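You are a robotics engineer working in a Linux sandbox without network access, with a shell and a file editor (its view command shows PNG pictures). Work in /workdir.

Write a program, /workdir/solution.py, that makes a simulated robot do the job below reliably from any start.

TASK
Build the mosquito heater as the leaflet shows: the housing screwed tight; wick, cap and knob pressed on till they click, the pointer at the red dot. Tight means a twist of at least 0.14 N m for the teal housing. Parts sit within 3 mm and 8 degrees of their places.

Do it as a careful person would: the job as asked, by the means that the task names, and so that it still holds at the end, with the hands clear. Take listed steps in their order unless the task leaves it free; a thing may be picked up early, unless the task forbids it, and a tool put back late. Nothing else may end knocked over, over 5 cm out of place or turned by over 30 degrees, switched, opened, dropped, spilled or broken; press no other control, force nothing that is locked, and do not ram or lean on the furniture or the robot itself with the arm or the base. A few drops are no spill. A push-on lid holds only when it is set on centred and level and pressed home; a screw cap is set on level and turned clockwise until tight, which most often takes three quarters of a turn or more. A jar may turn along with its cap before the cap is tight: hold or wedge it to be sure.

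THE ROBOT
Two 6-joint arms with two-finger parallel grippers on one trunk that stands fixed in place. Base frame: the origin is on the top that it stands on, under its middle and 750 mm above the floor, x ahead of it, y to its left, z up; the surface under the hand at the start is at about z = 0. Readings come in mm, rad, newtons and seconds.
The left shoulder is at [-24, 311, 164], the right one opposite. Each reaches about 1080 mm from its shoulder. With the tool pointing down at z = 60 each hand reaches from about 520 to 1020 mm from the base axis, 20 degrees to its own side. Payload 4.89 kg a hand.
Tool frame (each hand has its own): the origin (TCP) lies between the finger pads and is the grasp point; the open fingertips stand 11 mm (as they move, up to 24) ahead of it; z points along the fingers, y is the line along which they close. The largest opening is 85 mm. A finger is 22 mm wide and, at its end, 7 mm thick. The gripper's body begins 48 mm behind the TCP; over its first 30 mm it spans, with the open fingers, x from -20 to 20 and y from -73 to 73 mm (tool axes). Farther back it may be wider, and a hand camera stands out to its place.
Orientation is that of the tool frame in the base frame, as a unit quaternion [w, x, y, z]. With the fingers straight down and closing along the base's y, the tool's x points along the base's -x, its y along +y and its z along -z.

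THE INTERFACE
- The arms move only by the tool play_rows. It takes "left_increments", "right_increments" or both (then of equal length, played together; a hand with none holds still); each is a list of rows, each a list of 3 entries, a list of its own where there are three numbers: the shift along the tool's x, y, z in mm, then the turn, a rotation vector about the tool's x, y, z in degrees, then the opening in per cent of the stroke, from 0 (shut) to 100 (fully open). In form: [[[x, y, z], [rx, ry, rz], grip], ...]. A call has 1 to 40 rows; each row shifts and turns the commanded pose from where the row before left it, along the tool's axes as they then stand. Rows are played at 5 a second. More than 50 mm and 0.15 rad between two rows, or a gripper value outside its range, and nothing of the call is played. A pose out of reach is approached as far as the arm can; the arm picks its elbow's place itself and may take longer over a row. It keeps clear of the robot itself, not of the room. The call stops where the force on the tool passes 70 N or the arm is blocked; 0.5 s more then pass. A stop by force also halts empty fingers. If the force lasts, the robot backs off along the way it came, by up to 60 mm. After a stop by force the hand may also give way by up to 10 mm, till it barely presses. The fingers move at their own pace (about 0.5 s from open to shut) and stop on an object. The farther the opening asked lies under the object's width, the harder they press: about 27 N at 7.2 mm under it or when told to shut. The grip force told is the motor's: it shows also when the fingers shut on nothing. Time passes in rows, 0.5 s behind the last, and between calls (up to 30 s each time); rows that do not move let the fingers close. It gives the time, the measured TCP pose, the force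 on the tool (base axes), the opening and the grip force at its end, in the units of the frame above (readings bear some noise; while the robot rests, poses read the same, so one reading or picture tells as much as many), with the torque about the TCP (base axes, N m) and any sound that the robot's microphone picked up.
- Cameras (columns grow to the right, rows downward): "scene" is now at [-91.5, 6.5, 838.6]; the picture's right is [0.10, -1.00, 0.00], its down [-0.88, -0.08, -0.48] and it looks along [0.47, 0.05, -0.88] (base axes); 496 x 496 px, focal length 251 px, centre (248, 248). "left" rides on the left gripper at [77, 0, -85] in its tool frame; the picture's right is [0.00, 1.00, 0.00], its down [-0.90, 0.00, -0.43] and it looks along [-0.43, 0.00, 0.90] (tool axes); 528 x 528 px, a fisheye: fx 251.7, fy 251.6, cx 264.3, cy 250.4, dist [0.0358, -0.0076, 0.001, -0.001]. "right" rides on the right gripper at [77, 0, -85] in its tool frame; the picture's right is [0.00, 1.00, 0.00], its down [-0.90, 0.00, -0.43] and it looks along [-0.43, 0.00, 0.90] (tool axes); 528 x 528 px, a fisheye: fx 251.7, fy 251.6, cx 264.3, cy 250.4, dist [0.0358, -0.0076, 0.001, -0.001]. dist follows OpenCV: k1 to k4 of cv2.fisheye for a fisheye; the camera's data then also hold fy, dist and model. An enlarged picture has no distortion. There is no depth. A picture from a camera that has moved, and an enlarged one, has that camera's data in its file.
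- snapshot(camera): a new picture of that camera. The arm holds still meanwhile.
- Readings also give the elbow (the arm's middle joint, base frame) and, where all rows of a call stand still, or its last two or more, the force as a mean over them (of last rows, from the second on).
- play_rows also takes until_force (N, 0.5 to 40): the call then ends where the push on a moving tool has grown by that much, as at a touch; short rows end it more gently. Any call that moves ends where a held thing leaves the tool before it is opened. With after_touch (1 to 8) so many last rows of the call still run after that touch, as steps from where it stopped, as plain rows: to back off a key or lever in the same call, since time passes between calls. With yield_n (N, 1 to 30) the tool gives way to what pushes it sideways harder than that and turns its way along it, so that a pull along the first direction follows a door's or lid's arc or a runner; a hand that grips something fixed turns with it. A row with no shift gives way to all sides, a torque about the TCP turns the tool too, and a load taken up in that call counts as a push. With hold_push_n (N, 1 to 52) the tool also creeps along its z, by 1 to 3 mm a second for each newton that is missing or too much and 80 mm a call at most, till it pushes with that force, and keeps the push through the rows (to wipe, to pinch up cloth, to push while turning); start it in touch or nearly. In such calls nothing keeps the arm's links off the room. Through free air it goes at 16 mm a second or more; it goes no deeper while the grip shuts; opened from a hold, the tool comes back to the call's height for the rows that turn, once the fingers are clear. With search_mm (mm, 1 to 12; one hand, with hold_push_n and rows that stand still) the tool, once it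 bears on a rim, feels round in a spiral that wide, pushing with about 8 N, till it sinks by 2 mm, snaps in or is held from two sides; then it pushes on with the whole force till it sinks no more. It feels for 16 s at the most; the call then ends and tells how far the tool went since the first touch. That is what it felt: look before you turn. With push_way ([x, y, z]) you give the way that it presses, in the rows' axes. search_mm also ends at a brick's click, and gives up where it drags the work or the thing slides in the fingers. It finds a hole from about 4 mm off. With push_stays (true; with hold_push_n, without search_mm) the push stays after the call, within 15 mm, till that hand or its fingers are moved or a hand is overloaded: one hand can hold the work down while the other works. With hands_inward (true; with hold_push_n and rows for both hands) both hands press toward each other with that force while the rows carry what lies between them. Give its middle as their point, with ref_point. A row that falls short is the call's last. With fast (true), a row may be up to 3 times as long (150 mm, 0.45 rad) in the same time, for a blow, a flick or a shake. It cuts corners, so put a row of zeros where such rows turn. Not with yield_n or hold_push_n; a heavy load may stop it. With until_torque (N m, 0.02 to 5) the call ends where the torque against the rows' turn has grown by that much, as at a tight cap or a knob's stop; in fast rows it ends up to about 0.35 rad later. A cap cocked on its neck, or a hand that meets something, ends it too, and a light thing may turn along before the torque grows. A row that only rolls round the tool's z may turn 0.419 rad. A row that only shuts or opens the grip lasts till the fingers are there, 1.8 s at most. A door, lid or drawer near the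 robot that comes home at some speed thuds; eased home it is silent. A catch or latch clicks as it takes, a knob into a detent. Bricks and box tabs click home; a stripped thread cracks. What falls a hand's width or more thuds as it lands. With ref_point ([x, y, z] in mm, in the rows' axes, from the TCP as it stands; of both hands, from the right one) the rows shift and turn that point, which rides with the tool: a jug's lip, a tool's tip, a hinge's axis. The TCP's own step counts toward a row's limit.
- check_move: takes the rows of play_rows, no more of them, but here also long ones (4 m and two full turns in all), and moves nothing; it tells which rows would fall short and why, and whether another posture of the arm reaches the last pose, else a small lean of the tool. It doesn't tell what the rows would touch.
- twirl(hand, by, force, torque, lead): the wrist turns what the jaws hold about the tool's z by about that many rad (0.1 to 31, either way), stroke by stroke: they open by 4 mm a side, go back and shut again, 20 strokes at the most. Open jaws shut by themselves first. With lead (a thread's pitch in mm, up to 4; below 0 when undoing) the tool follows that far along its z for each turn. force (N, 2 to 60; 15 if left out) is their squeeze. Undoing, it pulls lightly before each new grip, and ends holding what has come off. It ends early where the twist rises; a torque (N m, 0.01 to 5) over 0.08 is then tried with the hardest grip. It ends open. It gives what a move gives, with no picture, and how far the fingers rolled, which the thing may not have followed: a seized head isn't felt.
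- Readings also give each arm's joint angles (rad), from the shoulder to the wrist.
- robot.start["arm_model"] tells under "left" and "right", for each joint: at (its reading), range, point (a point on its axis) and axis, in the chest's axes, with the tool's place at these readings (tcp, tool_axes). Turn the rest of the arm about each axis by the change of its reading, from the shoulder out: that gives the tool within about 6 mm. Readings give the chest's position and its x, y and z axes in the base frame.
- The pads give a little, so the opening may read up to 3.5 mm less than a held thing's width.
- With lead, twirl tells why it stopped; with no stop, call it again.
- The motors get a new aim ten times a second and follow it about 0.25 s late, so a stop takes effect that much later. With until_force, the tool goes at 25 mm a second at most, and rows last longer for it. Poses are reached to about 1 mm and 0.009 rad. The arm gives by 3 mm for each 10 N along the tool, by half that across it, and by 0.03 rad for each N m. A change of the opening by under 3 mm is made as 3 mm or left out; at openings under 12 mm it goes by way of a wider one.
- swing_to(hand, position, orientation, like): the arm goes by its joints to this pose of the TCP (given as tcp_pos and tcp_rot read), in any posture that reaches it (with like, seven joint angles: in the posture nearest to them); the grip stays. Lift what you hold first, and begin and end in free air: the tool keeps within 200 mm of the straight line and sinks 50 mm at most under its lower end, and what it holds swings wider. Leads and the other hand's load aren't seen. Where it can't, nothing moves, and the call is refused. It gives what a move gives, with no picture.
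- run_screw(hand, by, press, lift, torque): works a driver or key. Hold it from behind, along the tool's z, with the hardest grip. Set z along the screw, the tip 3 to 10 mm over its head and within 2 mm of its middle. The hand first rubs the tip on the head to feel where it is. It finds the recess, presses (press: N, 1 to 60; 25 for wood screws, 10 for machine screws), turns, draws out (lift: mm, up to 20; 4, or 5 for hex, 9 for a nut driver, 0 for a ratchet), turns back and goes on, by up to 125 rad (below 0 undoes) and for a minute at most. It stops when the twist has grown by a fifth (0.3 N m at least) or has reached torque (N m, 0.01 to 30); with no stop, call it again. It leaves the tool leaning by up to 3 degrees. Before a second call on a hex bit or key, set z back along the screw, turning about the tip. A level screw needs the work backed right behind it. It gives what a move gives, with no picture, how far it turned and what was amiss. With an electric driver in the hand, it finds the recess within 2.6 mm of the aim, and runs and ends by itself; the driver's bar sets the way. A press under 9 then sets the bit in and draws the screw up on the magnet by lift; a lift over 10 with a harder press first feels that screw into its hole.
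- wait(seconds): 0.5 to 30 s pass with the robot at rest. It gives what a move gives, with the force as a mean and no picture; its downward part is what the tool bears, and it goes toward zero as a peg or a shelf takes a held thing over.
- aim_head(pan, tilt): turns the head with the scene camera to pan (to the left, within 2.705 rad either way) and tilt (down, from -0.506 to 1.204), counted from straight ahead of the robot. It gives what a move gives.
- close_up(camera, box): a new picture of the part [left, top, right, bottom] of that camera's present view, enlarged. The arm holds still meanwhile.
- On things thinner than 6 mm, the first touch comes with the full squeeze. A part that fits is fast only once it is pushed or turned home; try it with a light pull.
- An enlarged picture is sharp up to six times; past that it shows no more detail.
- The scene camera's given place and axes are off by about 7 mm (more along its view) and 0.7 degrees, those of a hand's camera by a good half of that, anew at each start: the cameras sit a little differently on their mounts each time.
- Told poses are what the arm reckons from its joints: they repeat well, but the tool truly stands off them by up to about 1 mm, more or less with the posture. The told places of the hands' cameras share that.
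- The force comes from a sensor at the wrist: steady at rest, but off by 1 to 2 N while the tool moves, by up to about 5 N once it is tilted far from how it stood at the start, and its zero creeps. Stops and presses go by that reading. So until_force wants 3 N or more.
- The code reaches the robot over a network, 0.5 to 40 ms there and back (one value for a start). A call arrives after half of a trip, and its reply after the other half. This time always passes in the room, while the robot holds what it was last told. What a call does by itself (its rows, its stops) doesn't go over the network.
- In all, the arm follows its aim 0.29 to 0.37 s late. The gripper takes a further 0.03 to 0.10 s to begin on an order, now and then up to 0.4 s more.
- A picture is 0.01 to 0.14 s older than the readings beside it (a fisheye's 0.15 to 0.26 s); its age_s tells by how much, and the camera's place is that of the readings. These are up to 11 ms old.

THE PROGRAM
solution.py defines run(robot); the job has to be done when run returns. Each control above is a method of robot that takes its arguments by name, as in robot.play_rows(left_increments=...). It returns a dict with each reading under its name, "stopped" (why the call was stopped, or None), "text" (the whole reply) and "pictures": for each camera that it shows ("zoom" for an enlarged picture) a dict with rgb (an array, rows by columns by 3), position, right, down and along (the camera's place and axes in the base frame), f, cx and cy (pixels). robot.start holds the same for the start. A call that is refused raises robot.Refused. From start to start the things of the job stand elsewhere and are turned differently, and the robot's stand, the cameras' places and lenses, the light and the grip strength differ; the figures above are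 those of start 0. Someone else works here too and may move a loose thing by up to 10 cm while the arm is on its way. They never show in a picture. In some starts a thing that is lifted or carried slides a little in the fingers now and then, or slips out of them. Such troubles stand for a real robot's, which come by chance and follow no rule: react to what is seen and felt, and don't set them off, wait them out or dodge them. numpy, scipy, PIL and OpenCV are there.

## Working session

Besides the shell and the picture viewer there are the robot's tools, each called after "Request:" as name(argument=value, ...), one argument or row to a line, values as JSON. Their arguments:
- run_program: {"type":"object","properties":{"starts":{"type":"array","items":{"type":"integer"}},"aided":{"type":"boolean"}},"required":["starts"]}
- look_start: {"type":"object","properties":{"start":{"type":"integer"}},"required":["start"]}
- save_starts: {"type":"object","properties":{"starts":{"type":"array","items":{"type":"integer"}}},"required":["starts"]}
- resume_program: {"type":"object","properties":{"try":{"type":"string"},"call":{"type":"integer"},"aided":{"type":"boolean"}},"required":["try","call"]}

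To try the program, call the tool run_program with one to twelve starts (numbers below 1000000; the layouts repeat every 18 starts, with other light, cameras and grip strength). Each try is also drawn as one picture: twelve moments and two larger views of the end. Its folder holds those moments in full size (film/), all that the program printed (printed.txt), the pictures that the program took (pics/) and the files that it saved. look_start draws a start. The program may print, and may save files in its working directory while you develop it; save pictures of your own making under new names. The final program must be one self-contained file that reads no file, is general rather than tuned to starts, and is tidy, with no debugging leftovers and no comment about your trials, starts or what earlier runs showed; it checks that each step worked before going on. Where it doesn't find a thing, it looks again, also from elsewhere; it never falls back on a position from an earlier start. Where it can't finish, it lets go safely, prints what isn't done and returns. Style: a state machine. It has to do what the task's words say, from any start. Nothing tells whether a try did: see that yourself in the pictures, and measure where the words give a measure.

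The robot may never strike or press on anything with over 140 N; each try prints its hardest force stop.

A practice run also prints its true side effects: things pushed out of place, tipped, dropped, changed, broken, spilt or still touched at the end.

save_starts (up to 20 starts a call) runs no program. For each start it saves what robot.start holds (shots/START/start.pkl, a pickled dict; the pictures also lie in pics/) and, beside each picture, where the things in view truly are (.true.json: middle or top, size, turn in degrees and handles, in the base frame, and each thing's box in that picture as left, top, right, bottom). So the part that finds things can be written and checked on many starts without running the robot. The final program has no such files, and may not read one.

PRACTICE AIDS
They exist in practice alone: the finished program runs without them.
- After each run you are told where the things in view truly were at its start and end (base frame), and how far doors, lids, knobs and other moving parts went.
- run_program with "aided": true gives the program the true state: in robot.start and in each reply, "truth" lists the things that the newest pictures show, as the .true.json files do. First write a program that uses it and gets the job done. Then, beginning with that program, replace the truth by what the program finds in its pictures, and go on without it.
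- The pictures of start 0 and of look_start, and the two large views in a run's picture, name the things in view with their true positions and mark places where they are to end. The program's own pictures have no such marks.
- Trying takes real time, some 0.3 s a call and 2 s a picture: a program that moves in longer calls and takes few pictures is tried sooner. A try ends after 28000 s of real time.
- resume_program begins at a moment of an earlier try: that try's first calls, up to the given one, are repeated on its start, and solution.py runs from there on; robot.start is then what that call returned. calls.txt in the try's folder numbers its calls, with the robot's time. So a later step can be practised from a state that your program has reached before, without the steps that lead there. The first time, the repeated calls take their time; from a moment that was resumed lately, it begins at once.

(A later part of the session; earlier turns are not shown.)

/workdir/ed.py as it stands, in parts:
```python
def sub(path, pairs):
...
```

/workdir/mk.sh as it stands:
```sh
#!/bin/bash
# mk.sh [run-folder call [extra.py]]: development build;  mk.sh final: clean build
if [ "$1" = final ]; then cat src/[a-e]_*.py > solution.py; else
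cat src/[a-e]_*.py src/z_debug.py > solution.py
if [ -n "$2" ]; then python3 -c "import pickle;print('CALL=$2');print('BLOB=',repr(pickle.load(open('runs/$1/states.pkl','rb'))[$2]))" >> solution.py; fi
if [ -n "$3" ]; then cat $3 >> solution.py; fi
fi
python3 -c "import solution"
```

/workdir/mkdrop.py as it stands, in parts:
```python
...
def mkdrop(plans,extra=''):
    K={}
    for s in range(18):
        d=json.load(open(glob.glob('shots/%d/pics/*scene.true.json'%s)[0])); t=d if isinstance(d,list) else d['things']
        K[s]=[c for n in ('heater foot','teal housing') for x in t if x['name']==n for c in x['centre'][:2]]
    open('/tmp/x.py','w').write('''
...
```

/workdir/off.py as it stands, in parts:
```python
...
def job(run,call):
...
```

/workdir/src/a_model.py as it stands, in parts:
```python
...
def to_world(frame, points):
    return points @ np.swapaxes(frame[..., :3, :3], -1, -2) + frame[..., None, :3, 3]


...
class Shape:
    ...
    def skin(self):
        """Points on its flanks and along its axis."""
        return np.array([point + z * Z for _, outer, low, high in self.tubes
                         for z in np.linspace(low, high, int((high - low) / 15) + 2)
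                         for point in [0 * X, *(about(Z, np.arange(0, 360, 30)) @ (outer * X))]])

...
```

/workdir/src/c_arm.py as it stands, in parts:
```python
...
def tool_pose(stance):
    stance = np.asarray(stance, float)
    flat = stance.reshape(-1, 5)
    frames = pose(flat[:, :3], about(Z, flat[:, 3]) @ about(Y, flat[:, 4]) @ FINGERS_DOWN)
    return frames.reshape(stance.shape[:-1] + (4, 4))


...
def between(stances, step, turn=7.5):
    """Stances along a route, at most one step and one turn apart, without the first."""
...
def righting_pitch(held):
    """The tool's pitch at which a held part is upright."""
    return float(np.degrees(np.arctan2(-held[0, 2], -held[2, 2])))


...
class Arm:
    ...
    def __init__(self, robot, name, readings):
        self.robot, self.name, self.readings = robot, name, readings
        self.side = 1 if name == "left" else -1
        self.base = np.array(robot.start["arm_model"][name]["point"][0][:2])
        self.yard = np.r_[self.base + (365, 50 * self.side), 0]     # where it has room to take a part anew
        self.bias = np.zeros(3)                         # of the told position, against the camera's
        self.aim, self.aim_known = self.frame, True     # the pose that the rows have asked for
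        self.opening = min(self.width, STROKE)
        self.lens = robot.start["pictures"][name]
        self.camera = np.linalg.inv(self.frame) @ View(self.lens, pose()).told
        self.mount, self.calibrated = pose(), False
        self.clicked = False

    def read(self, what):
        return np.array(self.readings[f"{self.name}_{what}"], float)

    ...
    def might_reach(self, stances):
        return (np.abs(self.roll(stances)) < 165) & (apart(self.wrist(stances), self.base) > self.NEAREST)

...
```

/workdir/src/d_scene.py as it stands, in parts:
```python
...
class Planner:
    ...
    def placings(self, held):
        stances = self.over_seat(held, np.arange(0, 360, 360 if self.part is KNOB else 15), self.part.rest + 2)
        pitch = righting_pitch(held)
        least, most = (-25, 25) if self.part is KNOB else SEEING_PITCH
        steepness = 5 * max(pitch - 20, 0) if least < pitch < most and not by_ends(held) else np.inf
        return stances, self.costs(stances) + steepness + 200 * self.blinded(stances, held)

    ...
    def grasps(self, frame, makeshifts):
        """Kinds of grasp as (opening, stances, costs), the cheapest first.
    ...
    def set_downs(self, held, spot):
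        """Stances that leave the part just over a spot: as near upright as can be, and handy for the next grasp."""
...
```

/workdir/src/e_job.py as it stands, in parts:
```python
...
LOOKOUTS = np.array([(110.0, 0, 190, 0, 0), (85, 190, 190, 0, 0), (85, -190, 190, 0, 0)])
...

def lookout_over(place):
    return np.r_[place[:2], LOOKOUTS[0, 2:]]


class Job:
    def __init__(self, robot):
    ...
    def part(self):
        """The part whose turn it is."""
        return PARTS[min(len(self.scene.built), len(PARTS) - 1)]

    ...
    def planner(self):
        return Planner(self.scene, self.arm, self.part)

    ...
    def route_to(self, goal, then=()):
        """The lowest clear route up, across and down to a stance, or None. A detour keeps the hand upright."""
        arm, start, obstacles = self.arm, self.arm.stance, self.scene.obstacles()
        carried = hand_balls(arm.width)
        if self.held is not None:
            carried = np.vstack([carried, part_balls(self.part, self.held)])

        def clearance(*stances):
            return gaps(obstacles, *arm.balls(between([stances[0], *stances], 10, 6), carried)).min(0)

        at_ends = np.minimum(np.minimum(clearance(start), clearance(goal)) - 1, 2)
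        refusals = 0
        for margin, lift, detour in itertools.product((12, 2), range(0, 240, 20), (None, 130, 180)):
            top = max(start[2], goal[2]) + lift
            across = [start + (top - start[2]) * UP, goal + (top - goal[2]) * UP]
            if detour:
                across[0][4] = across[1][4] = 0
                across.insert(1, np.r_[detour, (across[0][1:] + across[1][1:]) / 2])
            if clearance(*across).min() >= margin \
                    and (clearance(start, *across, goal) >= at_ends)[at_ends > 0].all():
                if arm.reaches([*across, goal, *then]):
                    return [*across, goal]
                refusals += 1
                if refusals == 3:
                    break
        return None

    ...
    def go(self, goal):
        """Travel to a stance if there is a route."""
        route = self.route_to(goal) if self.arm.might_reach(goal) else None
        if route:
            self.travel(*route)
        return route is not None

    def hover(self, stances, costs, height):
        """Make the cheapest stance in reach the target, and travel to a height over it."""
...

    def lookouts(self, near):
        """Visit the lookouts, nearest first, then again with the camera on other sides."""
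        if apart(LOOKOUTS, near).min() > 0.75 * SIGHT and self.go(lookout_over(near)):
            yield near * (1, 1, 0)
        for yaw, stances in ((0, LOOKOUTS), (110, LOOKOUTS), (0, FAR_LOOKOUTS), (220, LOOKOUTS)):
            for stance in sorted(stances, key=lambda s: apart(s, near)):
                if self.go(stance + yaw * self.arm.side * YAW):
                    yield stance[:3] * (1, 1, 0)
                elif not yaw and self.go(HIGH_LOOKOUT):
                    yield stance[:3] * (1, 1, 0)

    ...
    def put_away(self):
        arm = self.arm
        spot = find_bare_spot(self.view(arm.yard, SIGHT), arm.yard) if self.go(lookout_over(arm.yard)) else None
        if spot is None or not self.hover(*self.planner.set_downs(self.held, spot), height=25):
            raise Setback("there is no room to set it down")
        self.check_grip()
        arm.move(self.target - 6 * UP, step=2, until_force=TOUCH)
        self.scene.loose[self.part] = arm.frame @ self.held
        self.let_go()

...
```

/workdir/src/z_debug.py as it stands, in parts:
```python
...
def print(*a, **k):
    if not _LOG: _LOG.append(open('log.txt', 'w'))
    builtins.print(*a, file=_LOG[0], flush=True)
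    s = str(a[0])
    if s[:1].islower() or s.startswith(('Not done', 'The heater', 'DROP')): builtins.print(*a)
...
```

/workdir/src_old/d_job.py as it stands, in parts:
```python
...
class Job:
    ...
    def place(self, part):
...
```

```bash
cd /workdir && cat > /tmp/e.py <<'E'
from ed import sub
sub('src/c_arm.py',[("self.yard = np.r_[self.base + (365, 50 * self.side), 0]     # where it has room to take a part anew",
"self.yard = np.r_[self.base + (285, -70 * self.side), 0]    # where it has room to take a part anew")])
sub('src/e_job.py',[('''def lookout_over(place):
    return np.r_[place[:2], LOOKOUTS[0, 2:]]


''',''),
('''        refusals = 0
        for margin, lift, detour in itertools.product((12, 2), range(0, 240, 20), (None, 130, 180)):
''','''        refused = []
        for margin, lift, detour in itertools.product((12, 2), range(0, 240, 20), (None, 130, 180, 300)):
'''),
('''            if clearance(*across).min() >= margin \\
''','''            if detour not in refused and clearance(*across).min() >= margin \\
'''),
('''                refusals += 1
                if refusals == 3:
                    break
''','''                refused.append(detour)
'''),
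('''    def lookouts(self, near):
''','''    def overlook(self, place):
        """Travel to a lookout right over a place, if there is a route."""
        return any(self.go(np.r_[place[:2], LOOKOUTS[0, 2], yaw * self.arm.side, 0]) for yaw in (0, 110, 220))

    def lookouts(self, near):
'''),
("self.go(lookout_over(near))","self.overlook(near)"),
("self.go(lookout_over(arm.yard))","self.overlook(arm.yard)"),
])
E
PYTHONPATH=. python3 /tmp/e.py
cat > /tmp/t8.py <<'E'
exec(open('off.py').read())
Arm.reaches=lambda s,r: s.might_reach(between([s.stance,*r],20)).all()
def trv(j,*route): print('   route',np.round(route).tolist()); j.arm.aim=tool_pose(route[-1])
Job.travel=trv
for R,call in (('029_start7',74),('029_start7',104),('029_start6',118),('029_start1',792),('028_start6',133),('028_start1',91)):
    j=job(R,call); pl=j.planner; t=time.time()
    print(R,j.arm.name,j.part.name,j.arm.stance); print(j.overlook(j.arm.yard),time.time()-t)
    S,c=pl.set_downs(j.held,j.arm.yard)
    print(j.hover(S,c,25), j.target)
    f=tool_pose(j.target)@j.held; f[2,3]-=to_world(f,j.part.shape.skin())[:,2].min(); j.held=None
    for o,S,c in j.planner.grasps(f,True): print('  ',o,S[c.argmin()],c.min()); print(j.hover(S,c,40)); break
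    j.held=np.linalg.inv(tool_pose(j.target))@f; print('pitch',righting_pitch(j.held))
    print(j.hover(*j.planner.placings(j.held),60),time.time()-t)
E
python3 /tmp/t8.py
```

```text
029_start7 right refill [  31.13   79.36  133.84 -138.18  -14.97]
   route [[31.0, 79.0, 230.0, -138.0, -15.0], [345.0, -350.0, 230.0, -110.0, 0.0], [345.0, -350.0, 190.0, -110.0, 0.0]]
True 0.45165538787841797
   route [[345.0, -350.0, 190.0, -110.0, 0.0], [347.0, -356.0, 190.0, -255.0, 0.0], [347.0, -356.0, 75.0, -255.0, 0.0]]
True [ 346.57 -355.85   49.71 -255.      0.  ]
   54.4 [ 357.53 -346.69   26.63 -165.22  -52.5 ] 738.9693965776291
   route [[347.0, -356.0, 75.0, -255.0, 0.0], [358.0, -347.0, 75.0, -165.0, -52.0], [358.0, -347.0, 67.0, -165.0, -52.0]]
True
pitch 38.55113743140281
   route [[358.0, -347.0, 207.0, -165.0, 0.0], [180.0, -164.0, 207.0, -105.0, 0.0], [128.0, 19.0, 207.0, -45.0, 0.0], [128.0, 19.0, 127.0, -45.0, 39.0]]
True 5.053052663803101
029_start7 right refill [  5.47 228.01  70.24 -29.52   0.02]
   route [[5.0, 228.0, 250.0, -30.0, 0.0], [130.0, -61.0, 250.0, -70.0, 0.0], [345.0, -350.0, 250.0, -110.0, 0.0], [345.0, -350.0, 190.0, -110.0, 0.0]]
True 0.41524648666381836
   route [[345.0, -350.0, 190.0, -110.0, 0.0], [347.0, -356.0, 190.0, -255.0, 0.0], [347.0, -356.0, 73.0, -255.0, 0.0]]
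True [ 346.52 -355.68   48.17 -255.      0.  ]
   54.4 [ 357.51 -346.69   27.2  -165.16  -52.5 ] 716.2695057690448
   route [[347.0, -356.0, 73.0, -255.0, 0.0], [358.0, -347.0, 73.0, -165.0, -52.0], [358.0, -347.0, 67.0, -165.0, -52.0]]
True
pitch 37.505364958844844
   route [[358.0, -347.0, 207.0, -165.0, 0.0], [180.0, -164.0, 207.0, -105.0, 0.0], [128.0, 19.0, 207.0, -45.0, 0.0], [128.0, 19.0, 127.0, -45.0, 38.0]]
True 5.10268497467041
029_start6 left wick [ 96.28  92.77  45.99 -29.84  -7.49]
   route [[96.0, 93.0, 190.0, -30.0, -7.0], [345.0, 350.0, 190.0, 110.0, 0.0], [345.0, 350.0, 190.0, 110.0, 0.0]]
True 0.03862500190734863
   route [[345.0, 350.0, 190.0, 110.0, 0.0], [376.0, 342.0, 190.0, 165.0, -11.0], [376.0, 342.0, 53.0, 165.0, -11.0]]
True [375.52 341.61  28.47 165.   -11.1 ]
   21.0 [385.78 339.22  22.27 165.2  -60.  ] 775.808541181043
   route [[376.0, 342.0, 62.0, 165.0, -11.0], [386.0, 339.0, 62.0, 165.0, -60.0], [386.0, 339.0, 62.0, 165.0, -60.0]]
True
pitch 30.000000000000018
   route [[386.0, 339.0, 199.0, 165.0, 0.0], [180.0, 180.0, 199.0, 98.0, 0.0], [138.0, 20.0, 199.0, 30.0, 0.0], [138.0, 20.0, 179.0, 30.0, 30.0]]
True 4.616951942443848
029_start1 left knob [  47.18 -227.05   52.54   -0.03   -0.03]
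   route [[47.0, -227.0, 190.0, -0.0, 0.0], [130.0, 61.0, 190.0, 55.0, 0.0], [345.0, 350.0, 190.0, 110.0, 0.0], [345.0, 350.0, 190.0, 110.0, 0.0]]
True 0.08504199981689453
   route [[345.0, 350.0, 190.0, 110.0, 0.0], [355.0, 347.0, 190.0, 165.0, -28.0], [355.0, 347.0, 53.0, 165.0, -28.0]]
True [355.1  347.44  27.95 165.   -27.79]
   42.0 [349.8  354.81  26.5   45.    32.  ] 5591.586438881877
   route [[355.0, 347.0, 67.0, 165.0, -28.0], [350.0, 355.0, 67.0, 45.0, 32.0], [350.0, 355.0, 67.0, 45.0, 32.0]]
True
pitch -148.09884145284965
False 4.083055734634399
028_start6 right wick [ 48.93 104.29  46.48 -50.45 -30.02]
   route [[49.0, 104.0, 230.0, -50.0, -30.0], [345.0, -350.0, 230.0, -110.0, 0.0], [345.0, -350.0, 190.0, -110.0, 0.0]]
True 0.42983198165893555
   route [[345.0, -350.0, 190.0, -110.0, 0.0], [345.0, -350.0, 190.0, -165.0, -36.0], [345.0, -350.0, 54.0, -165.0, -36.0]]
True [ 345.31 -350.46   29.34 -165.    -35.72]
   21.0 [ 385.81 -339.34   22.27 -165.36  -60.  ] 777.3246147218276
   route [[345.0, -350.0, 62.0, -165.0, -36.0], [386.0, -339.0, 62.0, -165.0, -60.0], [386.0, -339.0, 62.0, -165.0, -60.0]]
True
pitch 30.000000000000018
   route [[386.0, -339.0, 199.0, -165.0, 0.0], [130.0, -172.0, 199.0, -105.0, 0.0], [152.0, -6.0, 199.0, -45.0, 0.0], [152.0, -6.0, 179.0, -45.0, 30.0]]
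True 5.1987996101379395
028_start1 right wick [ 44.54 150.2   54.7  -25.     7.53]
   route [[45.0, 150.0, 190.0, -25.0, 0.0], [130.0, -100.0, 190.0, -68.0, 0.0], [345.0, -350.0, 190.0, -110.0, 0.0], [345.0, -350.0, 190.0, -110.0, 0.0]]
True 0.10947656631469727
   route [[345.0, -350.0, 190.0, -110.0, 0.0], [372.0, -343.0, 190.0, -165.0, 4.0], [372.0, -343.0, 53.0, -165.0, 4.0]]
True [ 372.3  -342.72   28.38 -165.      4.46]
   21.0 [ 385.82 -339.37   22.27 -165.41  -60.  ] 775.8408728792144
   route [[372.0, -343.0, 62.0, -165.0, 4.0], [386.0, -339.0, 62.0, -165.0, -60.0], [386.0, -339.0, 62.0, -165.0, -60.0]]
True
pitch 30.00000000000001
   route [[386.0, -339.0, 199.0, -165.0, 0.0], [130.0, -142.0, 199.0, -68.0, 0.0], [145.0, 56.0, 199.0, 30.0, 0.0], [145.0, 56.0, 179.0, 30.0, 30.0]]
True 4.402565240859985
```

```bash
cd /workdir && cat > /tmp/e.py <<'E'
from mkdrop import mkdrop
import numpy as np
r=np.random.default_rng(77)
names=['refill','wick','housing','ring','shield','cap','knob']
plans={s:{names[k]:round(float(r.uniform(.05,.9)),2) for k in r.choice(7,2,replace=False)} for s in range(18)}
print(plans); mkdrop(plans)
E
PYTHONPATH=. python3 /tmp/e.py && ./mk.sh && cat /tmp/x.py >> solution.py && python3 -c "import solution"
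```

```text
{0: {'refill': 0.26, 'cap': 0.33}, 1: {'knob': 0.38, 'ring': 0.73}, 2: {'wick': 0.72, 'refill': 0.69}, 3: {'housing': 0.16, 'cap': 0.36}, 4: {'knob': 0.65, 'shield': 0.19}, 5: {'cap': 0.19, 'refill': 0.34}, 6: {'housing': 0.15, 'wick': 0.21}, 7: {'housing': 0.11, 'ring': 0.38}, 8: {'housing': 0.12, 'refill': 0.08}, 9: {'housing': 0.23, 'shield': 0.74}, 10: {'wick': 0.43, 'cap': 0.62}, 11: {'shield': 0.23, 'cap': 0.59}, 12: {'refill': 0.19, 'knob': 0.7}, 13: {'refill': 0.43, 'housing': 0.11}, 14: {'ring': 0.7, 'housing': 0.45}, 15: {'cap': 0.47, 'knob': 0.27}, 16: {'wick': 0.18, 'refill': 0.6}, 17: {'shield': 0.27, 'knob': 0.69}}
```

Request:
run_program(
  starts=[0,1,2,3,4,5,6,7,8,9,10,11],
  aided=true,
)

```text
start 0: the program ran to its end; ended at 595 s after 346 calls; force stops 0; side effects: none; picture: runs/030_start0/film.png
truly, at the start (base frame, mm): heater foot middle [118.0, -28.0, 19.0], turned -90.0 degrees; yellow refill middle [17.0, 225.0, 33.0], turned -92.0 degrees; clay heating ring middle [37.0, -183.0, 13.0], turned -91.0 degrees; heat shield middle [40.0, -240.0, 14.0], turned -176.0 degrees; teal housing middle [91.0, 207.0, 42.0], turned -92.0 degrees; vented cap middle [111.0, -194.0, 20.0], turned -91.0 degrees; timer knob middle [110.0, -269.0, 13.0], turned -21.0 degrees; folded teal t-shirt middle [305.0, -598.0, 31.0], turned -89.0 degrees; heater leaflet middle [310.0, -10.0, 133.0], turned -90.0 degrees; folded teal t-shirt middle [314.0, -593.0, 10.0], turned -91.0 degrees; yellow long-sleeved t-shirt middle [565.0, -156.0, 24.0], its own corners (two of the hem, then the upper outer ends) [[627.0, -116.0, 9.0], [631.0, -156.0, 6.0], [601.0, -235.0, 8.0], [488.0, -148.0, 6.0]], the middle of its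 top edge [589.0, -238.0, 6.0], 18% lying open; laundry tray middle [560.0, -10.0, 20.0], turned -90.0 degrees; red t-shirt middle [552.0, 140.0, 23.0], its own corners (two of the hem, then the upper outer ends) [[636.0, 108.0, 7.0], [553.0, 95.0, 26.0], [521.0, 188.0, 6.0], [629.0, 24.0, 6.0]], the middle of its top edge [461.0, 146.0, 8.0], 25% lying open
truly, at the end (base frame, mm): heater foot middle [137.0, -27.0, 19.0], turned -92.0 degrees; teal housing middle [138.0, 7.0, 62.0], turned -95.0 degrees; vented cap middle [138.0, 7.0, 110.0], turned -53.0 degrees; timer knob middle [135.0, -67.0, 32.0], turned -92.0 degrees; heater leaflet middle [310.0, -10.0, 133.0], turned -90.0 degrees; heater parts tray middle [76.0, -223.0, 6.0], turned -91.0 degrees; refill tray middle [56.0, 188.0, 27.0], turned -92.0 degrees
refill, carry: it is no longer between the fingers
refill, approach: it is not where it was seen
cap, carry: it is no longer between the fingers
The heater is built.

start 1: the program ran to its end; ended at 558 s after 321 calls; force stops 0; side effects: none; picture: runs/030_start1/film.png
truly, at the start (base frame, mm): heater foot middle [130.0, 13.0, 19.0], turned -96.0 degrees; yellow refill middle [30.0, 251.0, 33.0], turned -104.0 degrees; clay heating ring middle [37.0, -157.0, 13.0], turned -93.0 degrees; heat shield middle [33.0, -232.0, 14.0], turned -93.0 degrees; teal housing middle [99.0, 218.0, 42.0], turned -104.0 degrees; vented cap middle [111.0, -171.0, 20.0], turned -93.0 degrees; timer knob middle [108.0, -246.0, 13.0], turned -23.0 degrees; laundry tray middle [560.0, -10.0, 20.0], turned -90.0 degrees; red t-shirt middle [552.0, 140.0, 23.0], its own corners (two of the hem, then the upper outer ends) [[636.0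, 108.0, 7.0], [553.0, 95.0, 26.0], [521.0, 188.0, 6.0], [629.0, 24.0, 6.0]], the middle of its top edge [461.0, 146.0, 8.0], 25% lying open; yellow long-sleeved t-shirt middle [565.0, -156.0, 24.0], its own corners (two of the hem, then the upper outer ends) [[627.0, -116.0, 9.0], [631.0, -156.0, 6.0], [601.0, -235.0, 8.0], [488.0, -148.0, 6.0]], the middle of its top edge [589.0, -238.0, 6.0], 18% lying open; heater leaflet middle [310.0, -10.0, 133.0], turned -90.0 degrees; folded teal t-shirt middle [305.0, -598.0, 31.0], turned -89.0 degrees; folded teal t-shirt middle [314.0, -593.0, 10.0], turned -91.0 degrees; heater parts tray middle [75.0, -199.0, 6.0], turned -93.0 degrees
truly, at the end (base frame, mm): heater foot middle [129.0, 15.0, 19.0], turned -98.0 degrees; teal housing middle [134.0, 49.0, 62.0], turned -105.0 degrees; vented cap middle [134.0, 49.0, 110.0], turned -48.0 degrees; timer knob middle [124.0, -24.0, 32.0], turned -98.0 degrees; heater leaflet middle [310.0, -10.0, 133.0], turned -90.0 degrees; heater parts tray middle [75.0, -199.0, 6.0], turned -93.0 degrees; refill tray middle [60.0, 207.0, 27.0], turned -104.0 degrees
ring, carry: it is no longer between the fingers
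knob, carry: it is no longer between the fingers
The heater is built.

start 2: the program ran to its end; ended at 537 s after 266 calls; force stops 0; side effects: none; picture: runs/030_start2/film.png
truly, at the start (base frame, mm): heater foot middle [137.0, 17.0, 19.0], turned -96.0 degrees; yellow refill middle [34.0, 227.0, 33.0], turned -92.0 degrees; heat shield middle [42.0, -251.0, 14.0], turned -90.0 degrees; teal housing middle [109.0, 210.0, 42.0], turned -92.0 degrees; vented cap middle [117.0, -185.0, 20.0], turned -90.0 degrees; timer knob middle [117.0, -260.0, 13.0], turned -20.0 degrees; laundry tray middle [560.0, -10.0, 20.0], turned -90.0 degrees; red t-shirt middle [552.0, 140.0, 23.0], its own corners (two of the hem, then the upper outer ends) [[636.0, 108.0, 7.0], [553.0, 95.0, 26.0], [521.0, 187.0, 6.0], [629.0, 24.0, 6.0]], the middle of its top edge [461.0, 146.0, 8.0], 25% lying open; yellow long-sleeved t-shirt middle [565.0, -156.0, 24.0], its own corners (two of the hem, then the upper outer ends) [[627.0, -116.0, 9.0], [631.0, -157.0, 6.0], [601.0, -235.0, 8.0], [488.0, -148.0, 6.0]], the middle of its top edge [589.0, -239.0, 6.0], 18% lying open; heater leaflet middle [310.0, -10.0, 133.0], turned -90.0 degrees; folded teal t-shirt middle [305.0, -598.0, 31.0], turned -89.0 degrees; folded teal t-shirt middle [313.0, -593.0, 10.0], turned -91.0 degrees
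truly, at the end (base frame, mm): heater foot middle [149.0, 1.0, 19.0], turned -96.0 degrees; yellow refill middle [333.0, -363.0, 20.0], turned 16.0 degrees; clay heating ring middle [42.0, -99.0, 10.0], turned 178.0 degrees; heat shield middle [42.0, -251.0, 14.0], turned -90.0 degrees; wick middle [32.0, 152.0, 48.0], turned -92.0 degrees; teal housing middle [109.0, 214.0, 42.0], turned -90.0 degrees; vented cap middle [117.0, -185.0, 20.0], turned -90.0 degrees; timer knob middle [117.0, -260.0, 13.0], turned -20.0 degrees; folded teal t-shirt middle [305.0, -598.0, 31.0], turned -89.0 degrees; folded teal t-shirt middle [313.0, -593.0, 10.0], turned -91.0 degrees; yellow long-sleeved t-shirt middle [565.0, -156.0, 24.0], its own corners (two of the hem, then the upper outer ends) [[627.0, -116.0, 9.0], [631.0, -157.0, 6.0], [601.0, -235.0, 8.0], [488.0, -148.0, 6.0]], the middle of its top edge [589.0, -239.0, 6.0], 18% lying open; heater parts tray middle [82.0, -216.0, 6.0], turned -90.0 degrees; heater leaflet middle [310.0, -10.0, 133.0], turned -90.0 degrees
refill, carry: it is no longer between the fingers
refill, grasp: something is in the hand's way
refill, grasp: something is in the hand's way
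refill, grasp: something is in the hand's way
refill, grasp: something is in the hand's way
refill, grasp: something is in the hand's way
refill, grasp: something is in the hand's way
refill, grasp: something is in the hand's way
refill, grasp: something is in the hand's way
refill, grasp: something is in the hand's way
Not done: refill, wick, housing, ring, shield, cap, knob.

start 3: the program ran to its end; ended at 592 s after 345 calls; force stops 0; side effects: none; picture: runs/030_start3/film.png
truly, at the start (base frame, mm): heater foot middle [98.0, -36.0, 19.0], turned -95.0 degrees; yellow refill middle [9.0, 215.0, 33.0], turned -97.0 degrees; clay heating ring middle [56.0, -192.0, 13.0], turned -89.0 degrees; heat shield middle [58.0, -267.0, 14.0], turned -89.0 degrees; teal housing middle [82.0, 191.0, 42.0], turned -97.0 degrees; vented cap middle [131.0, -200.0, 20.0], turned -89.0 degrees; timer knob middle [133.0, -275.0, 13.0], turned -19.0 degrees; heater leaflet middle [310.0, -10.0, 133.0], turned -90.0 degrees; laundry tray middle [560.0, -10.0, 20.0], turned -90.0 degrees; yellow long-sleeved t-shirt middle [565.0, -156.0, 24.0], its own corners (two of the hem, then the upper outer ends) [[627.0, -116.0, 9.0], [631.0, -156.0, 6.0], [601.0, -235.0, 8.0], [488.0, -148.0, 6.0]], the middle of its top edge [589.0, -238.0, 6.0], 18% lying open; red t-shirt middle [552.0, 140.0, 23.0], its own corners (two of the hem, then the upper outer ends) [[636.0, 108.0, 7.0], [553.0, 95.0, 26.0], [521.0, 188.0, 6.0], [629.0, 24.0, 6.0]], the middle of its top edge [461.0, 146.0, 8.0], 25% lying open; folded teal t-shirt middle [305.0, -598.0, 31.0], turned -89.0 degrees; folded teal t-shirt middle [314.0, -593.0, 10.0], turned -91.0 degrees
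truly, at the end (base frame, mm): heater foot middle [134.0, -36.0, 19.0], turned -96.0 degrees; teal housing middle [137.0, -2.0, 62.0], turned -147.0 degrees; vented cap middle [137.0, -2.0, 110.0], turned -57.0 degrees; timer knob middle [130.0, -75.0, 32.0], turned -95.0 degrees; heater leaflet middle [310.0, -10.0, 133.0], turned -90.0 degrees; heater parts tray middle [97.0, -231.0, 6.0], turned -89.0 degrees; refill tray middle [44.0, 176.0, 27.0], turned -97.0 degrees
housing, approach: it is not where it was seen
housing, carry: it is no longer between the fingers
cap, carry: it is no longer between the fingers
The heater is built.

start 4: the program ran to its end; ended at 601 s after 345 calls; force stops 0; side effects: none; picture: runs/030_start4/film.png
truly, at the start (base frame, mm): heater foot middle [109.0, -23.0, 19.0], turned -105.0 degrees; yellow refill middle [6.0, 256.0, 33.0], turned -95.0 degrees; clay heating ring middle [52.0, -181.0, 13.0], turned -88.0 degrees; teal housing middle [79.0, 234.0, 42.0], turned -95.0 degrees; vented cap middle [127.0, -189.0, 20.0], turned -88.0 degrees; timer knob middle [129.0, -264.0, 13.0], turned -18.0 degrees; heater leaflet middle [309.0, -1.0, 133.0], turned -90.0 degrees; yellow long-sleeved t-shirt middle [565.0, -156.0, 24.0], its own corners (two of the hem, then the upper outer ends) [[627.0, -116.0, 9.0], [631.0, -157.0, 6.0], [601.0, -235.0, 8.0], [488.0, -148.0, 6.0]], the middle of its top edge [589.0, -239.0, 6.0], 18% lying open; laundry tray middle [560.0, -10.0, 20.0], turned -90.0 degrees; red t-shirt middle [552.0, 140.0, 23.0], its own corners (two of the hem, then the upper outer ends) [[636.0, 108.0, 7.0], [553.0, 95.0, 26.0], [521.0, 187.0, 6.0], [629.0, 24.0, 6.0]],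 the middle of its top edge [461.0, 146.0, 8.0], 25% lying open
truly, at the end (base frame, mm): heater foot middle [128.0, -21.0, 19.0], turned -106.0 degrees; teal housing middle [138.0, 11.0, 62.0], turned -97.0 degrees; vented cap middle [138.0, 11.0, 110.0], turned -59.0 degrees; timer knob middle [117.0, -60.0, 32.0], turned -106.0 degrees; heater leaflet middle [309.0, -1.0, 133.0], turned -90.0 degrees; heater parts tray middle [93.0, -220.0, 6.0], turned -88.0 degrees; refill tray middle [42.0, 218.0, 27.0], turned -96.0 degrees
ring, approach: it is not where it was seen
shield, carry: it is no longer between the fingers
knob, carry: it is no longer between the fingers
The heater is built.

start 5: the program ran to its end; ended at 623 s after 356 calls; force stops 0; side effects: none; picture: runs/030_start5/film.png
truly, at the start (base frame, mm): heater foot middle [113.0, -7.0, 19.0], turned -89.0 degrees; yellow refill middle [28.0, 239.0, 33.0], turned -92.0 degrees; clay heating ring middle [5.0, -199.0, 13.0], turned -83.0 degrees; heat shield middle [14.0, -274.0, 14.0], turned -83.0 degrees; wick middle [26.0, 164.0, 48.0], turned -92.0 degrees; teal housing middle [102.0, 222.0, 42.0], turned -92.0 degrees; vented cap middle [81.0, -200.0, 20.0], turned -83.0 degrees; timer knob middle [89.0, -275.0, 13.0], turned -13.0 degrees; heater leaflet middle [310.0, -10.0, 133.0], turned -90.0 degrees; laundry tray middle [560.0, -10.0, 20.0], turned -90.0 degrees; folded teal t-shirt middle [305.0, -598.0, 31.0], turned -89.0 degrees; yellow long-sleeved t-shirt middle [565.0, -156.0, 24.0], its own corners (two of the hem, then the upper outer ends) [[627.0, -116.0, 9.0], [631.0, -156.0, 6.0], [601.0, -235.0, 8.0], [488.0, -148.0, 6.0]], the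 middle of its top edge [589.0, -238.0, 6.0], 18% lying open; folded teal t-shirt middle [314.0, -593.0, 10.0], turned -91.0 degrees; red t-shirt middle [552.0, 140.0, 23.0], its own corners (two of the hem, then the upper outer ends) [[636.0, 108.0, 7.0], [553.0, 95.0, 26.0], [521.0, 188.0, 6.0], [629.0, 24.0, 6.0]], the middle of its top edge [461.0, 146.0, 8.0], 25% lying open
truly, at the end (base frame, mm): heater foot middle [136.0, -7.0, 19.0], turned -92.0 degrees; yellow refill middle [137.0, 27.0, 52.0], turned -120.0 degrees; clay heating ring middle [137.0, 27.0, 107.0], turned -54.0 degrees; heat shield middle [138.0, 26.0, 108.0], turned 127.0 degrees; wick middle [137.0, 27.0, 74.0], turned -94.0 degrees; teal housing middle [137.0, 27.0, 62.0], turned -94.0 degrees; vented cap middle [137.0, 27.0, 110.0], turned -125.0 degrees; timer knob middle [134.0, -47.0, 32.0], turned -92.0 degrees; heater leaflet middle [310.0, -10.0, 133.0], turned -90.0 degrees; heater parts tray middle [49.0, -234.0, 6.0], turned -83.0 degrees; refill tray middle [67.0, 203.0, 27.0], turned -92.0 degrees
refill, carry: it is no longer between the fingers
cap, carry: it is no longer between the fingers
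The heater is built.

start 6: the program ran to its end; ended at 578 s after 326 calls; force stops 0; side effects: none; picture: runs/030_start6/film.png
truly, at the start (base frame, mm): heater foot middle [125.0, -22.0, 19.0], turned -90.0 degrees; yellow refill middle [33.0, 264.0, 33.0], turned -96.0 degrees; heat shield middle [31.0, -237.0, 14.0], turned -91.0 degrees; teal housing middle [106.0, 241.0, 42.0], turned -96.0 degrees; vented cap middle [107.0, -173.0, 20.0], turned -91.0 degrees; timer knob middle [106.0, -248.0, 13.0], turned -21.0 degrees; heater leaflet middle [309.0, -1.0, 133.0], turned -90.0 degrees; laundry tray middle [560.0, -10.0, 20.0], turned -90.0 degrees; yellow long-sleeved t-shirt middle [565.0, -156.0, 24.0], its own corners (two of the hem, then the upper outer ends) [[627.0, -116.0, 9.0], [631.0, -157.0, 6.0], [601.0, -235.0, 8.0], [488.0, -148.0, 6.0]], the middle of its top edge [589.0, -239.0, 6.0], 18% lying open; red t-shirt middle [552.0, 140.0, 23.0], its own corners (two of the hem, then the upper outer ends) [[636.0, 108.0, 7.0], [553.0, 95.0, 26.0], [521.0, 187.0, 6.0], [629.0, 24.0, 6.0]], the middle of its top edge [461.0, 146.0, 8.0], 25% lying open
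truly, at the end (base frame, mm): heater foot middle [127.0, -24.0, 19.0], turned -93.0 degrees; teal housing middle [129.0, 10.0, 62.0], turned -101.0 degrees; vented cap middle [129.0, 10.0, 110.0], turned -121.0 degrees; timer knob middle [124.0, -64.0, 32.0], turned -93.0 degrees; heater leaflet middle [309.0, -1.0, 133.0], turned -90.0 degrees; heater parts tray middle [71.0, -203.0, 6.0], turned -91.0 degrees; refill tray middle [70.0, 225.0, 27.0], turned -96.0 degrees
wick, carry: it is no longer between the fingers
housing, carry: it is no longer between the fingers
The heater is built.

start 7: the program ran to its end; ended at 638 s after 373 calls; force stops 0; side effects: none; picture: runs/030_start7/film.png
truly, at the start (base frame, mm): heater foot middle [125.0, -9.0, 19.0], turned -89.0 degrees; yellow refill middle [0.0, 232.0, 33.0], turned -90.0 degrees; clay heating ring middle [16.0, -158.0, 13.0], turned -94.0 degrees; heat shield middle [11.0, -233.0, 14.0], turned -94.0 degrees; wick middle [0.0, 157.0, 48.0], turned -90.0 degrees; teal housing middle [75.0, 217.0, 42.0], turned -90.0 degrees; vented cap middle [91.0, -173.0, 20.0], turned -94.0 degrees; timer knob middle [86.0, -248.0, 13.0], turned -24.0 degrees; folded teal t-shirt middle [305.0, -598.0, 31.0], turned -89.0 degrees; heater leaflet middle [310.0, -10.0, 133.0], turned -90.0 degrees; folded teal t-shirt middle [314.0, -593.0, 10.0], turned -91.0 degrees; laundry tray middle [560.0, -10.0, 20.0], turned -90.0 degrees; yellow long-sleeved t-shirt middle [565.0, -156.0, 24.0], its own corners (two of the hem, then the upper outer ends) [[627.0, -116.0, 9.0], [631.0, -156.0, 6.0], [601.0, -235.0, 8.0], [488.0, -148.0, 6.0]], the middle of its top edge [589.0, -238.0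, 6.0], 18% lying open; red t-shirt middle [552.0, 140.0, 23.0], its own corners (two of the hem, then the upper outer ends) [[636.0, 108.0, 7.0], [553.0, 95.0, 26.0], [521.0, 188.0, 6.0], [629.0, 24.0, 6.0]], the middle of its top edge [461.0, 146.0, 8.0], 25% lying open
truly, at the end (base frame, mm): heater foot middle [125.0, -4.0, 19.0], turned -88.0 degrees; yellow refill middle [122.0, 30.0, 52.0], turned -63.0 degrees; clay heating ring middle [123.0, 30.0, 107.0], turned -145.0 degrees; heat shield middle [123.0, 30.0, 108.0], turned -64.0 degrees; teal housing middle [123.0, 30.0, 62.0], turned -88.0 degrees; vented cap middle [123.0, 30.0, 110.0], turned -49.0 degrees; timer knob middle [126.0, -44.0, 32.0], turned -87.0 degrees; heater leaflet middle [310.0, -10.0, 133.0], turned -90.0 degrees; heater parts tray middle [54.0, -201.0, 6.0], turned -94.0 degrees; refill tray middle [40.0, 197.0, 27.0], turned -90.0 degrees
refill, approach: it is not where it was seen
housing, carry: it is no longer between the fingers
ring, carry: it is no longer between the fingers
The heater is built.

start 8: the program ran to its end; ended at 561 s after 322 calls; force stops 0; side effects: none; picture: runs/030_start8/film.png
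truly, at the start (base frame, mm): heater foot middle [130.0, -32.0, 19.0], turned -89.0 degrees; yellow refill middle [73.0, 243.0, 33.0], turned -90.0 degrees; clay heating ring middle [10.0, -184.0, 13.0], turned -90.0 degrees; heat shield middle [10.0, -259.0, 14.0], turned -90.0 degrees; teal housing middle [148.0, 227.0, 42.0], turned -90.0 degrees; vented cap middle [85.0, -194.0, 20.0], turned -90.0 degrees; timer knob middle [85.0, -269.0, 13.0], turned -20.0 degrees; heater leaflet middle [310.0, -10.0, 133.0], turned -90.0 degrees; laundry tray middle [560.0, -10.0, 20.0], turned -90.0 degrees; yellow long-sleeved t-shirt middle [565.0, -156.0, 24.0], its own corners (two of the hem, then the upper outer ends) [[627.0, -116.0, 9.0], [631.0, -156.0, 6.0], [601.0, -235.0, 8.0], [488.0, -148.0, 6.0]], the middle of its top edge [589.0, -238.0, 6.0], 18% lying open; folded teal t-shirt middle [305.0, -598.0, 31.0], turned -89.0 degrees; folded teal t-shirt middle [314.0, -593.0, 10.0], turned -91.0 degrees; red t-shirt middle [552.0, 140.0, 23.0], its own corners (two of the hem, then the upper outer ends) [[636.0, 108.0, 7.0], [553.0, 95.0, 26.0], [521.0, 188.0, 6.0], [629.0, 24.0, 6.0]], the middle of its top edge [461.0, 146.0, 8.0], 25% lying open
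truly, at the end (base frame, mm): heater foot middle [126.0, -31.0, 19.0], turned -97.0 degrees; teal housing middle [130.0, 2.0, 62.0], turned -99.0 degrees; vented cap middle [130.0, 2.0, 110.0], turned -59.0 degrees; timer knob middle [121.0, -71.0, 32.0], turned -97.0 degrees; heater leaflet middle [310.0, -10.0, 133.0], turned -90.0 degrees; heater parts tray middle [50.0, -224.0, 6.0], turned -90.0 degrees; refill tray middle [113.0, 208.0, 27.0], turned -91.0 degrees
refill, carry: it is no longer between the fingers
housing, carry: it is no longer between the fingers
The heater is built.

start 9: the program ran to its end; ended at 569 s after 321 calls; force stops 0; side effects: none; picture: runs/030_start9/film.png
truly, at the start (base frame, mm): heater foot middle [126.0, -18.0, 19.0], turned -100.0 degrees; yellow refill middle [33.0, 243.0, 33.0], turned -103.0 degrees; clay heating ring middle [35.0, -156.0, 13.0], turned -88.0 degrees; heat shield middle [11.0, -216.0, 14.0], turned -12.0 degrees; teal housing middle [102.0, 212.0, 42.0], turned -103.0 degrees; vented cap middle [110.0, -164.0, 20.0], turned -88.0 degrees; timer knob middle [113.0, -239.0, 13.0], turned -18.0 degrees; laundry tray middle [560.0, -10.0, 20.0], turned -90.0 degrees; yellow long-sleeved t-shirt middle [565.0, -156.0, 24.0], its own corners (two of the hem, then the upper outer ends) [[627.0, -116.0, 9.0], [631.0, -156.0, 6.0], [601.0, -235.0, 8.0], [488.0, -148.0, 6.0]], the middle of its top edge [589.0, -238.0, 6.0], 18% lying open; red t-shirt middle [552.0, 140.0, 23.0], its own corners (two of the hem, then the upper outer ends) [[636.0, 108.0, 7.0], [553.0, 95.0, 26.0], [521.0, 188.0, 6.0], [629.0, 24.0, 6.0]], the middle of its top edge [461.0, 146.0, 8.0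], 25% lying open; heater leaflet middle [310.0, -10.0, 133.0], turned -90.0 degrees; folded teal t-shirt middle [305.0, -598.0, 31.0], turned -89.0 degrees; folded teal t-shirt middle [314.0, -593.0, 10.0], turned -91.0 degrees; heater parts tray middle [76.0, -195.0, 6.0], turned -88.0 degrees
truly, at the end (base frame, mm): heater foot middle [127.0, -19.0, 19.0], turned -100.0 degrees; teal housing middle [133.0, 14.0, 62.0], turned -99.0 degrees; vented cap middle [133.0, 14.0, 110.0], turned -58.0 degrees; timer knob middle [120.0, -59.0, 32.0], turned -100.0 degrees; heater leaflet middle [310.0, -10.0, 133.0], turned -90.0 degrees; heater parts tray middle [76.0, -195.0, 6.0], turned -88.0 degrees; refill tray middle [64.0, 200.0, 27.0], turned -103.0 degrees
housing, carry: it is no longer between the fingers
shield, carry: it is no longer between the fingers
The heater is built.

start 10: the program ran to its end; ended at 195 s after 118 calls; force stops 0; side effects: none; picture: runs/030_start10/film.png
truly, at the start (base frame, mm): heater foot middle [136.0, -11.0, 19.0], turned -90.0 degrees; yellow refill middle [61.0, 242.0, 33.0], turned -100.0 degrees; clay heating ring middle [111.0, -109.0, 8.0], turned 88.0 degrees; teal housing middle [132.0, 215.0, 42.0], turned -100.0 degrees; vented cap middle [125.0, -180.0, 20.0], turned -90.0 degrees; timer knob middle [125.0, -255.0, 13.0], turned -20.0 degrees; yellow long-sleeved t-shirt middle [565.0, -156.0, 24.0], its own corners (two of the hem, then the upper outer ends) [[627.0, -116.0, 9.0], [631.0, -156.0, 6.0], [601.0, -235.0, 8.0], [488.0, -148.0, 6.0]], the middle of its top edge [589.0, -238.0, 6.0], 18% lying open; red t-shirt middle [552.0, 140.0, 23.0], its own corners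 (two of the hem, then the upper outer ends) [[636.0, 108.0, 7.0], [553.0, 95.0, 26.0], [521.0, 188.0, 6.0], [629.0, 24.0, 6.0]], the middle of its top edge [461.0, 146.0, 8.0], 25% lying open; laundry tray middle [560.0, -10.0, 20.0], turned -90.0 degrees; heater leaflet middle [311.0, -8.0, 133.0], turned -90.0 degrees; folded teal t-shirt middle [305.0, -598.0, 31.0], turned -89.0 degrees; folded teal t-shirt middle [314.0, -593.0, 10.0], turned -91.0 degrees
truly, at the end (base frame, mm): heater foot middle [136.0, -11.0, 19.0], turned -90.0 degrees; yellow refill middle [136.0, 23.0, 52.0], turned -55.0 degrees; clay heating ring middle [111.0, -109.0, 8.0], turned 88.0 degrees; heat shield middle [50.0, -245.0, 14.0], turned -90.0 degrees; wick middle [343.0, -358.0, 7.0], turned 157.0 degrees; teal housing middle [121.0, 173.0, 42.0], turned -98.0 degrees; vented cap middle [125.0, -180.0, 20.0], turned -90.0 degrees; timer knob middle [125.0, -255.0, 13.0], turned -20.0 degrees; folded teal t-shirt middle [305.0, -598.0, 31.0], turned -89.0 degrees; folded teal t-shirt middle [314.0, -593.0, 10.0], turned -91.0 degrees; yellow long-sleeved t-shirt middle [565.0, -156.0, 24.0], its own corners (two of the hem, then the upper outer ends) [[627.0, -116.0, 9.0], [631.0, -156.0, 6.0], [601.0, -235.0, 8.0], [488.0, -148.0, 6.0]], the middle of its top edge [589.0, -238.0, 6.0], 18% lying open; heater parts tray middle [90.0, -210.0, 6.0], turned -90.0 degrees; heater leaflet middle [311.0, -8.0, 133.0], turned -90.0 degrees
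wick, carry: it is no longer between the fingers
wick, set_down: there is no room to set it down
wick, set_down: there is no room to set it down
wick, set_down: there is no room to set it down
wick, set_down: there is no room to set it down
wick, set_down: there is no room to set it down
wick, set_down: there is no room to set it down
wick, give_up: there is no room to set it down
Not done: wick, housing, ring, shield, cap, knob.

start 11: the program ran to its end; ended at 649 s after 365 calls; force stops 0; side effects: none; picture: runs/030_start11/film.png
truly, at the start (base frame, mm): heater foot middle [117.0, -13.0, 19.0], turned -87.0 degrees; yellow refill middle [50.0, 242.0, 33.0], turned -100.0 degrees; clay heating ring middle [5.0, -151.0, 13.0], turned -89.0 degrees; heat shield middle [6.0, -226.0, 14.0], turned -89.0 degrees; teal housing middle [121.0, 214.0, 42.0], turned -100.0 degrees; vented cap middle [80.0, -160.0, 20.0], turned -89.0 degrees; timer knob middle [81.0, -235.0, 13.0], turned -19.0 degrees; folded teal t-shirt middle [305.0, -598.0, 31.0], turned -89.0 degrees; laundry tray middle [560.0, -10.0, 20.0], turned -90.0 degrees; red t-shirt middle [552.0, 140.0, 23.0], its own corners (two of the hem, then the upper outer ends) [[636.0, 108.0, 7.0], [553.0, 95.0, 26.0], [521.0, 188.0, 6.0], [629.0, 24.0, 6.0]], the middle of its top edge [461.0, 146.0, 8.0], 25% lying open; folded teal t-shirt middle [314.0, -593.0, 10.0], turned -91.0 degrees; yellow long-sleeved t-shirt middle [565.0, -156.0, 24.0], its own corners (two of the hem, then the upper outer ends) [[627.0, -116.0, 9.0], [631.0, -156.0, 6.0], [601.0, -235.0, 8.0], [488.0, -148.0, 6.0]], the middle of its top edge [589.0, -238.0, 6.0], 18% lying open; heater leaflet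 middle [310.0, -10.0, 133.0], turned -90.0 degrees
truly, at the end (base frame, mm): heater foot middle [135.0, -13.0, 19.0], turned -94.0 degrees; teal housing middle [138.0, 21.0, 62.0], turned -107.0 degrees; vented cap middle [138.0, 21.0, 110.0], turned -163.0 degrees; timer knob middle [133.0, -53.0, 32.0], turned -93.0 degrees; heater leaflet middle [310.0, -10.0, 133.0], turned -90.0 degrees; heater parts tray middle [45.0, -191.0, 6.0], turned -89.0 degrees; refill tray middle [83.0, 201.0, 27.0], turned -100.0 degrees
shield, carry: it is no longer between the fingers
cap, carry: it is no longer between the fingers
cap, carry: it can't be made out between the fingers
cap, insert: it can't be made out between the fingers
The heater is built.
```

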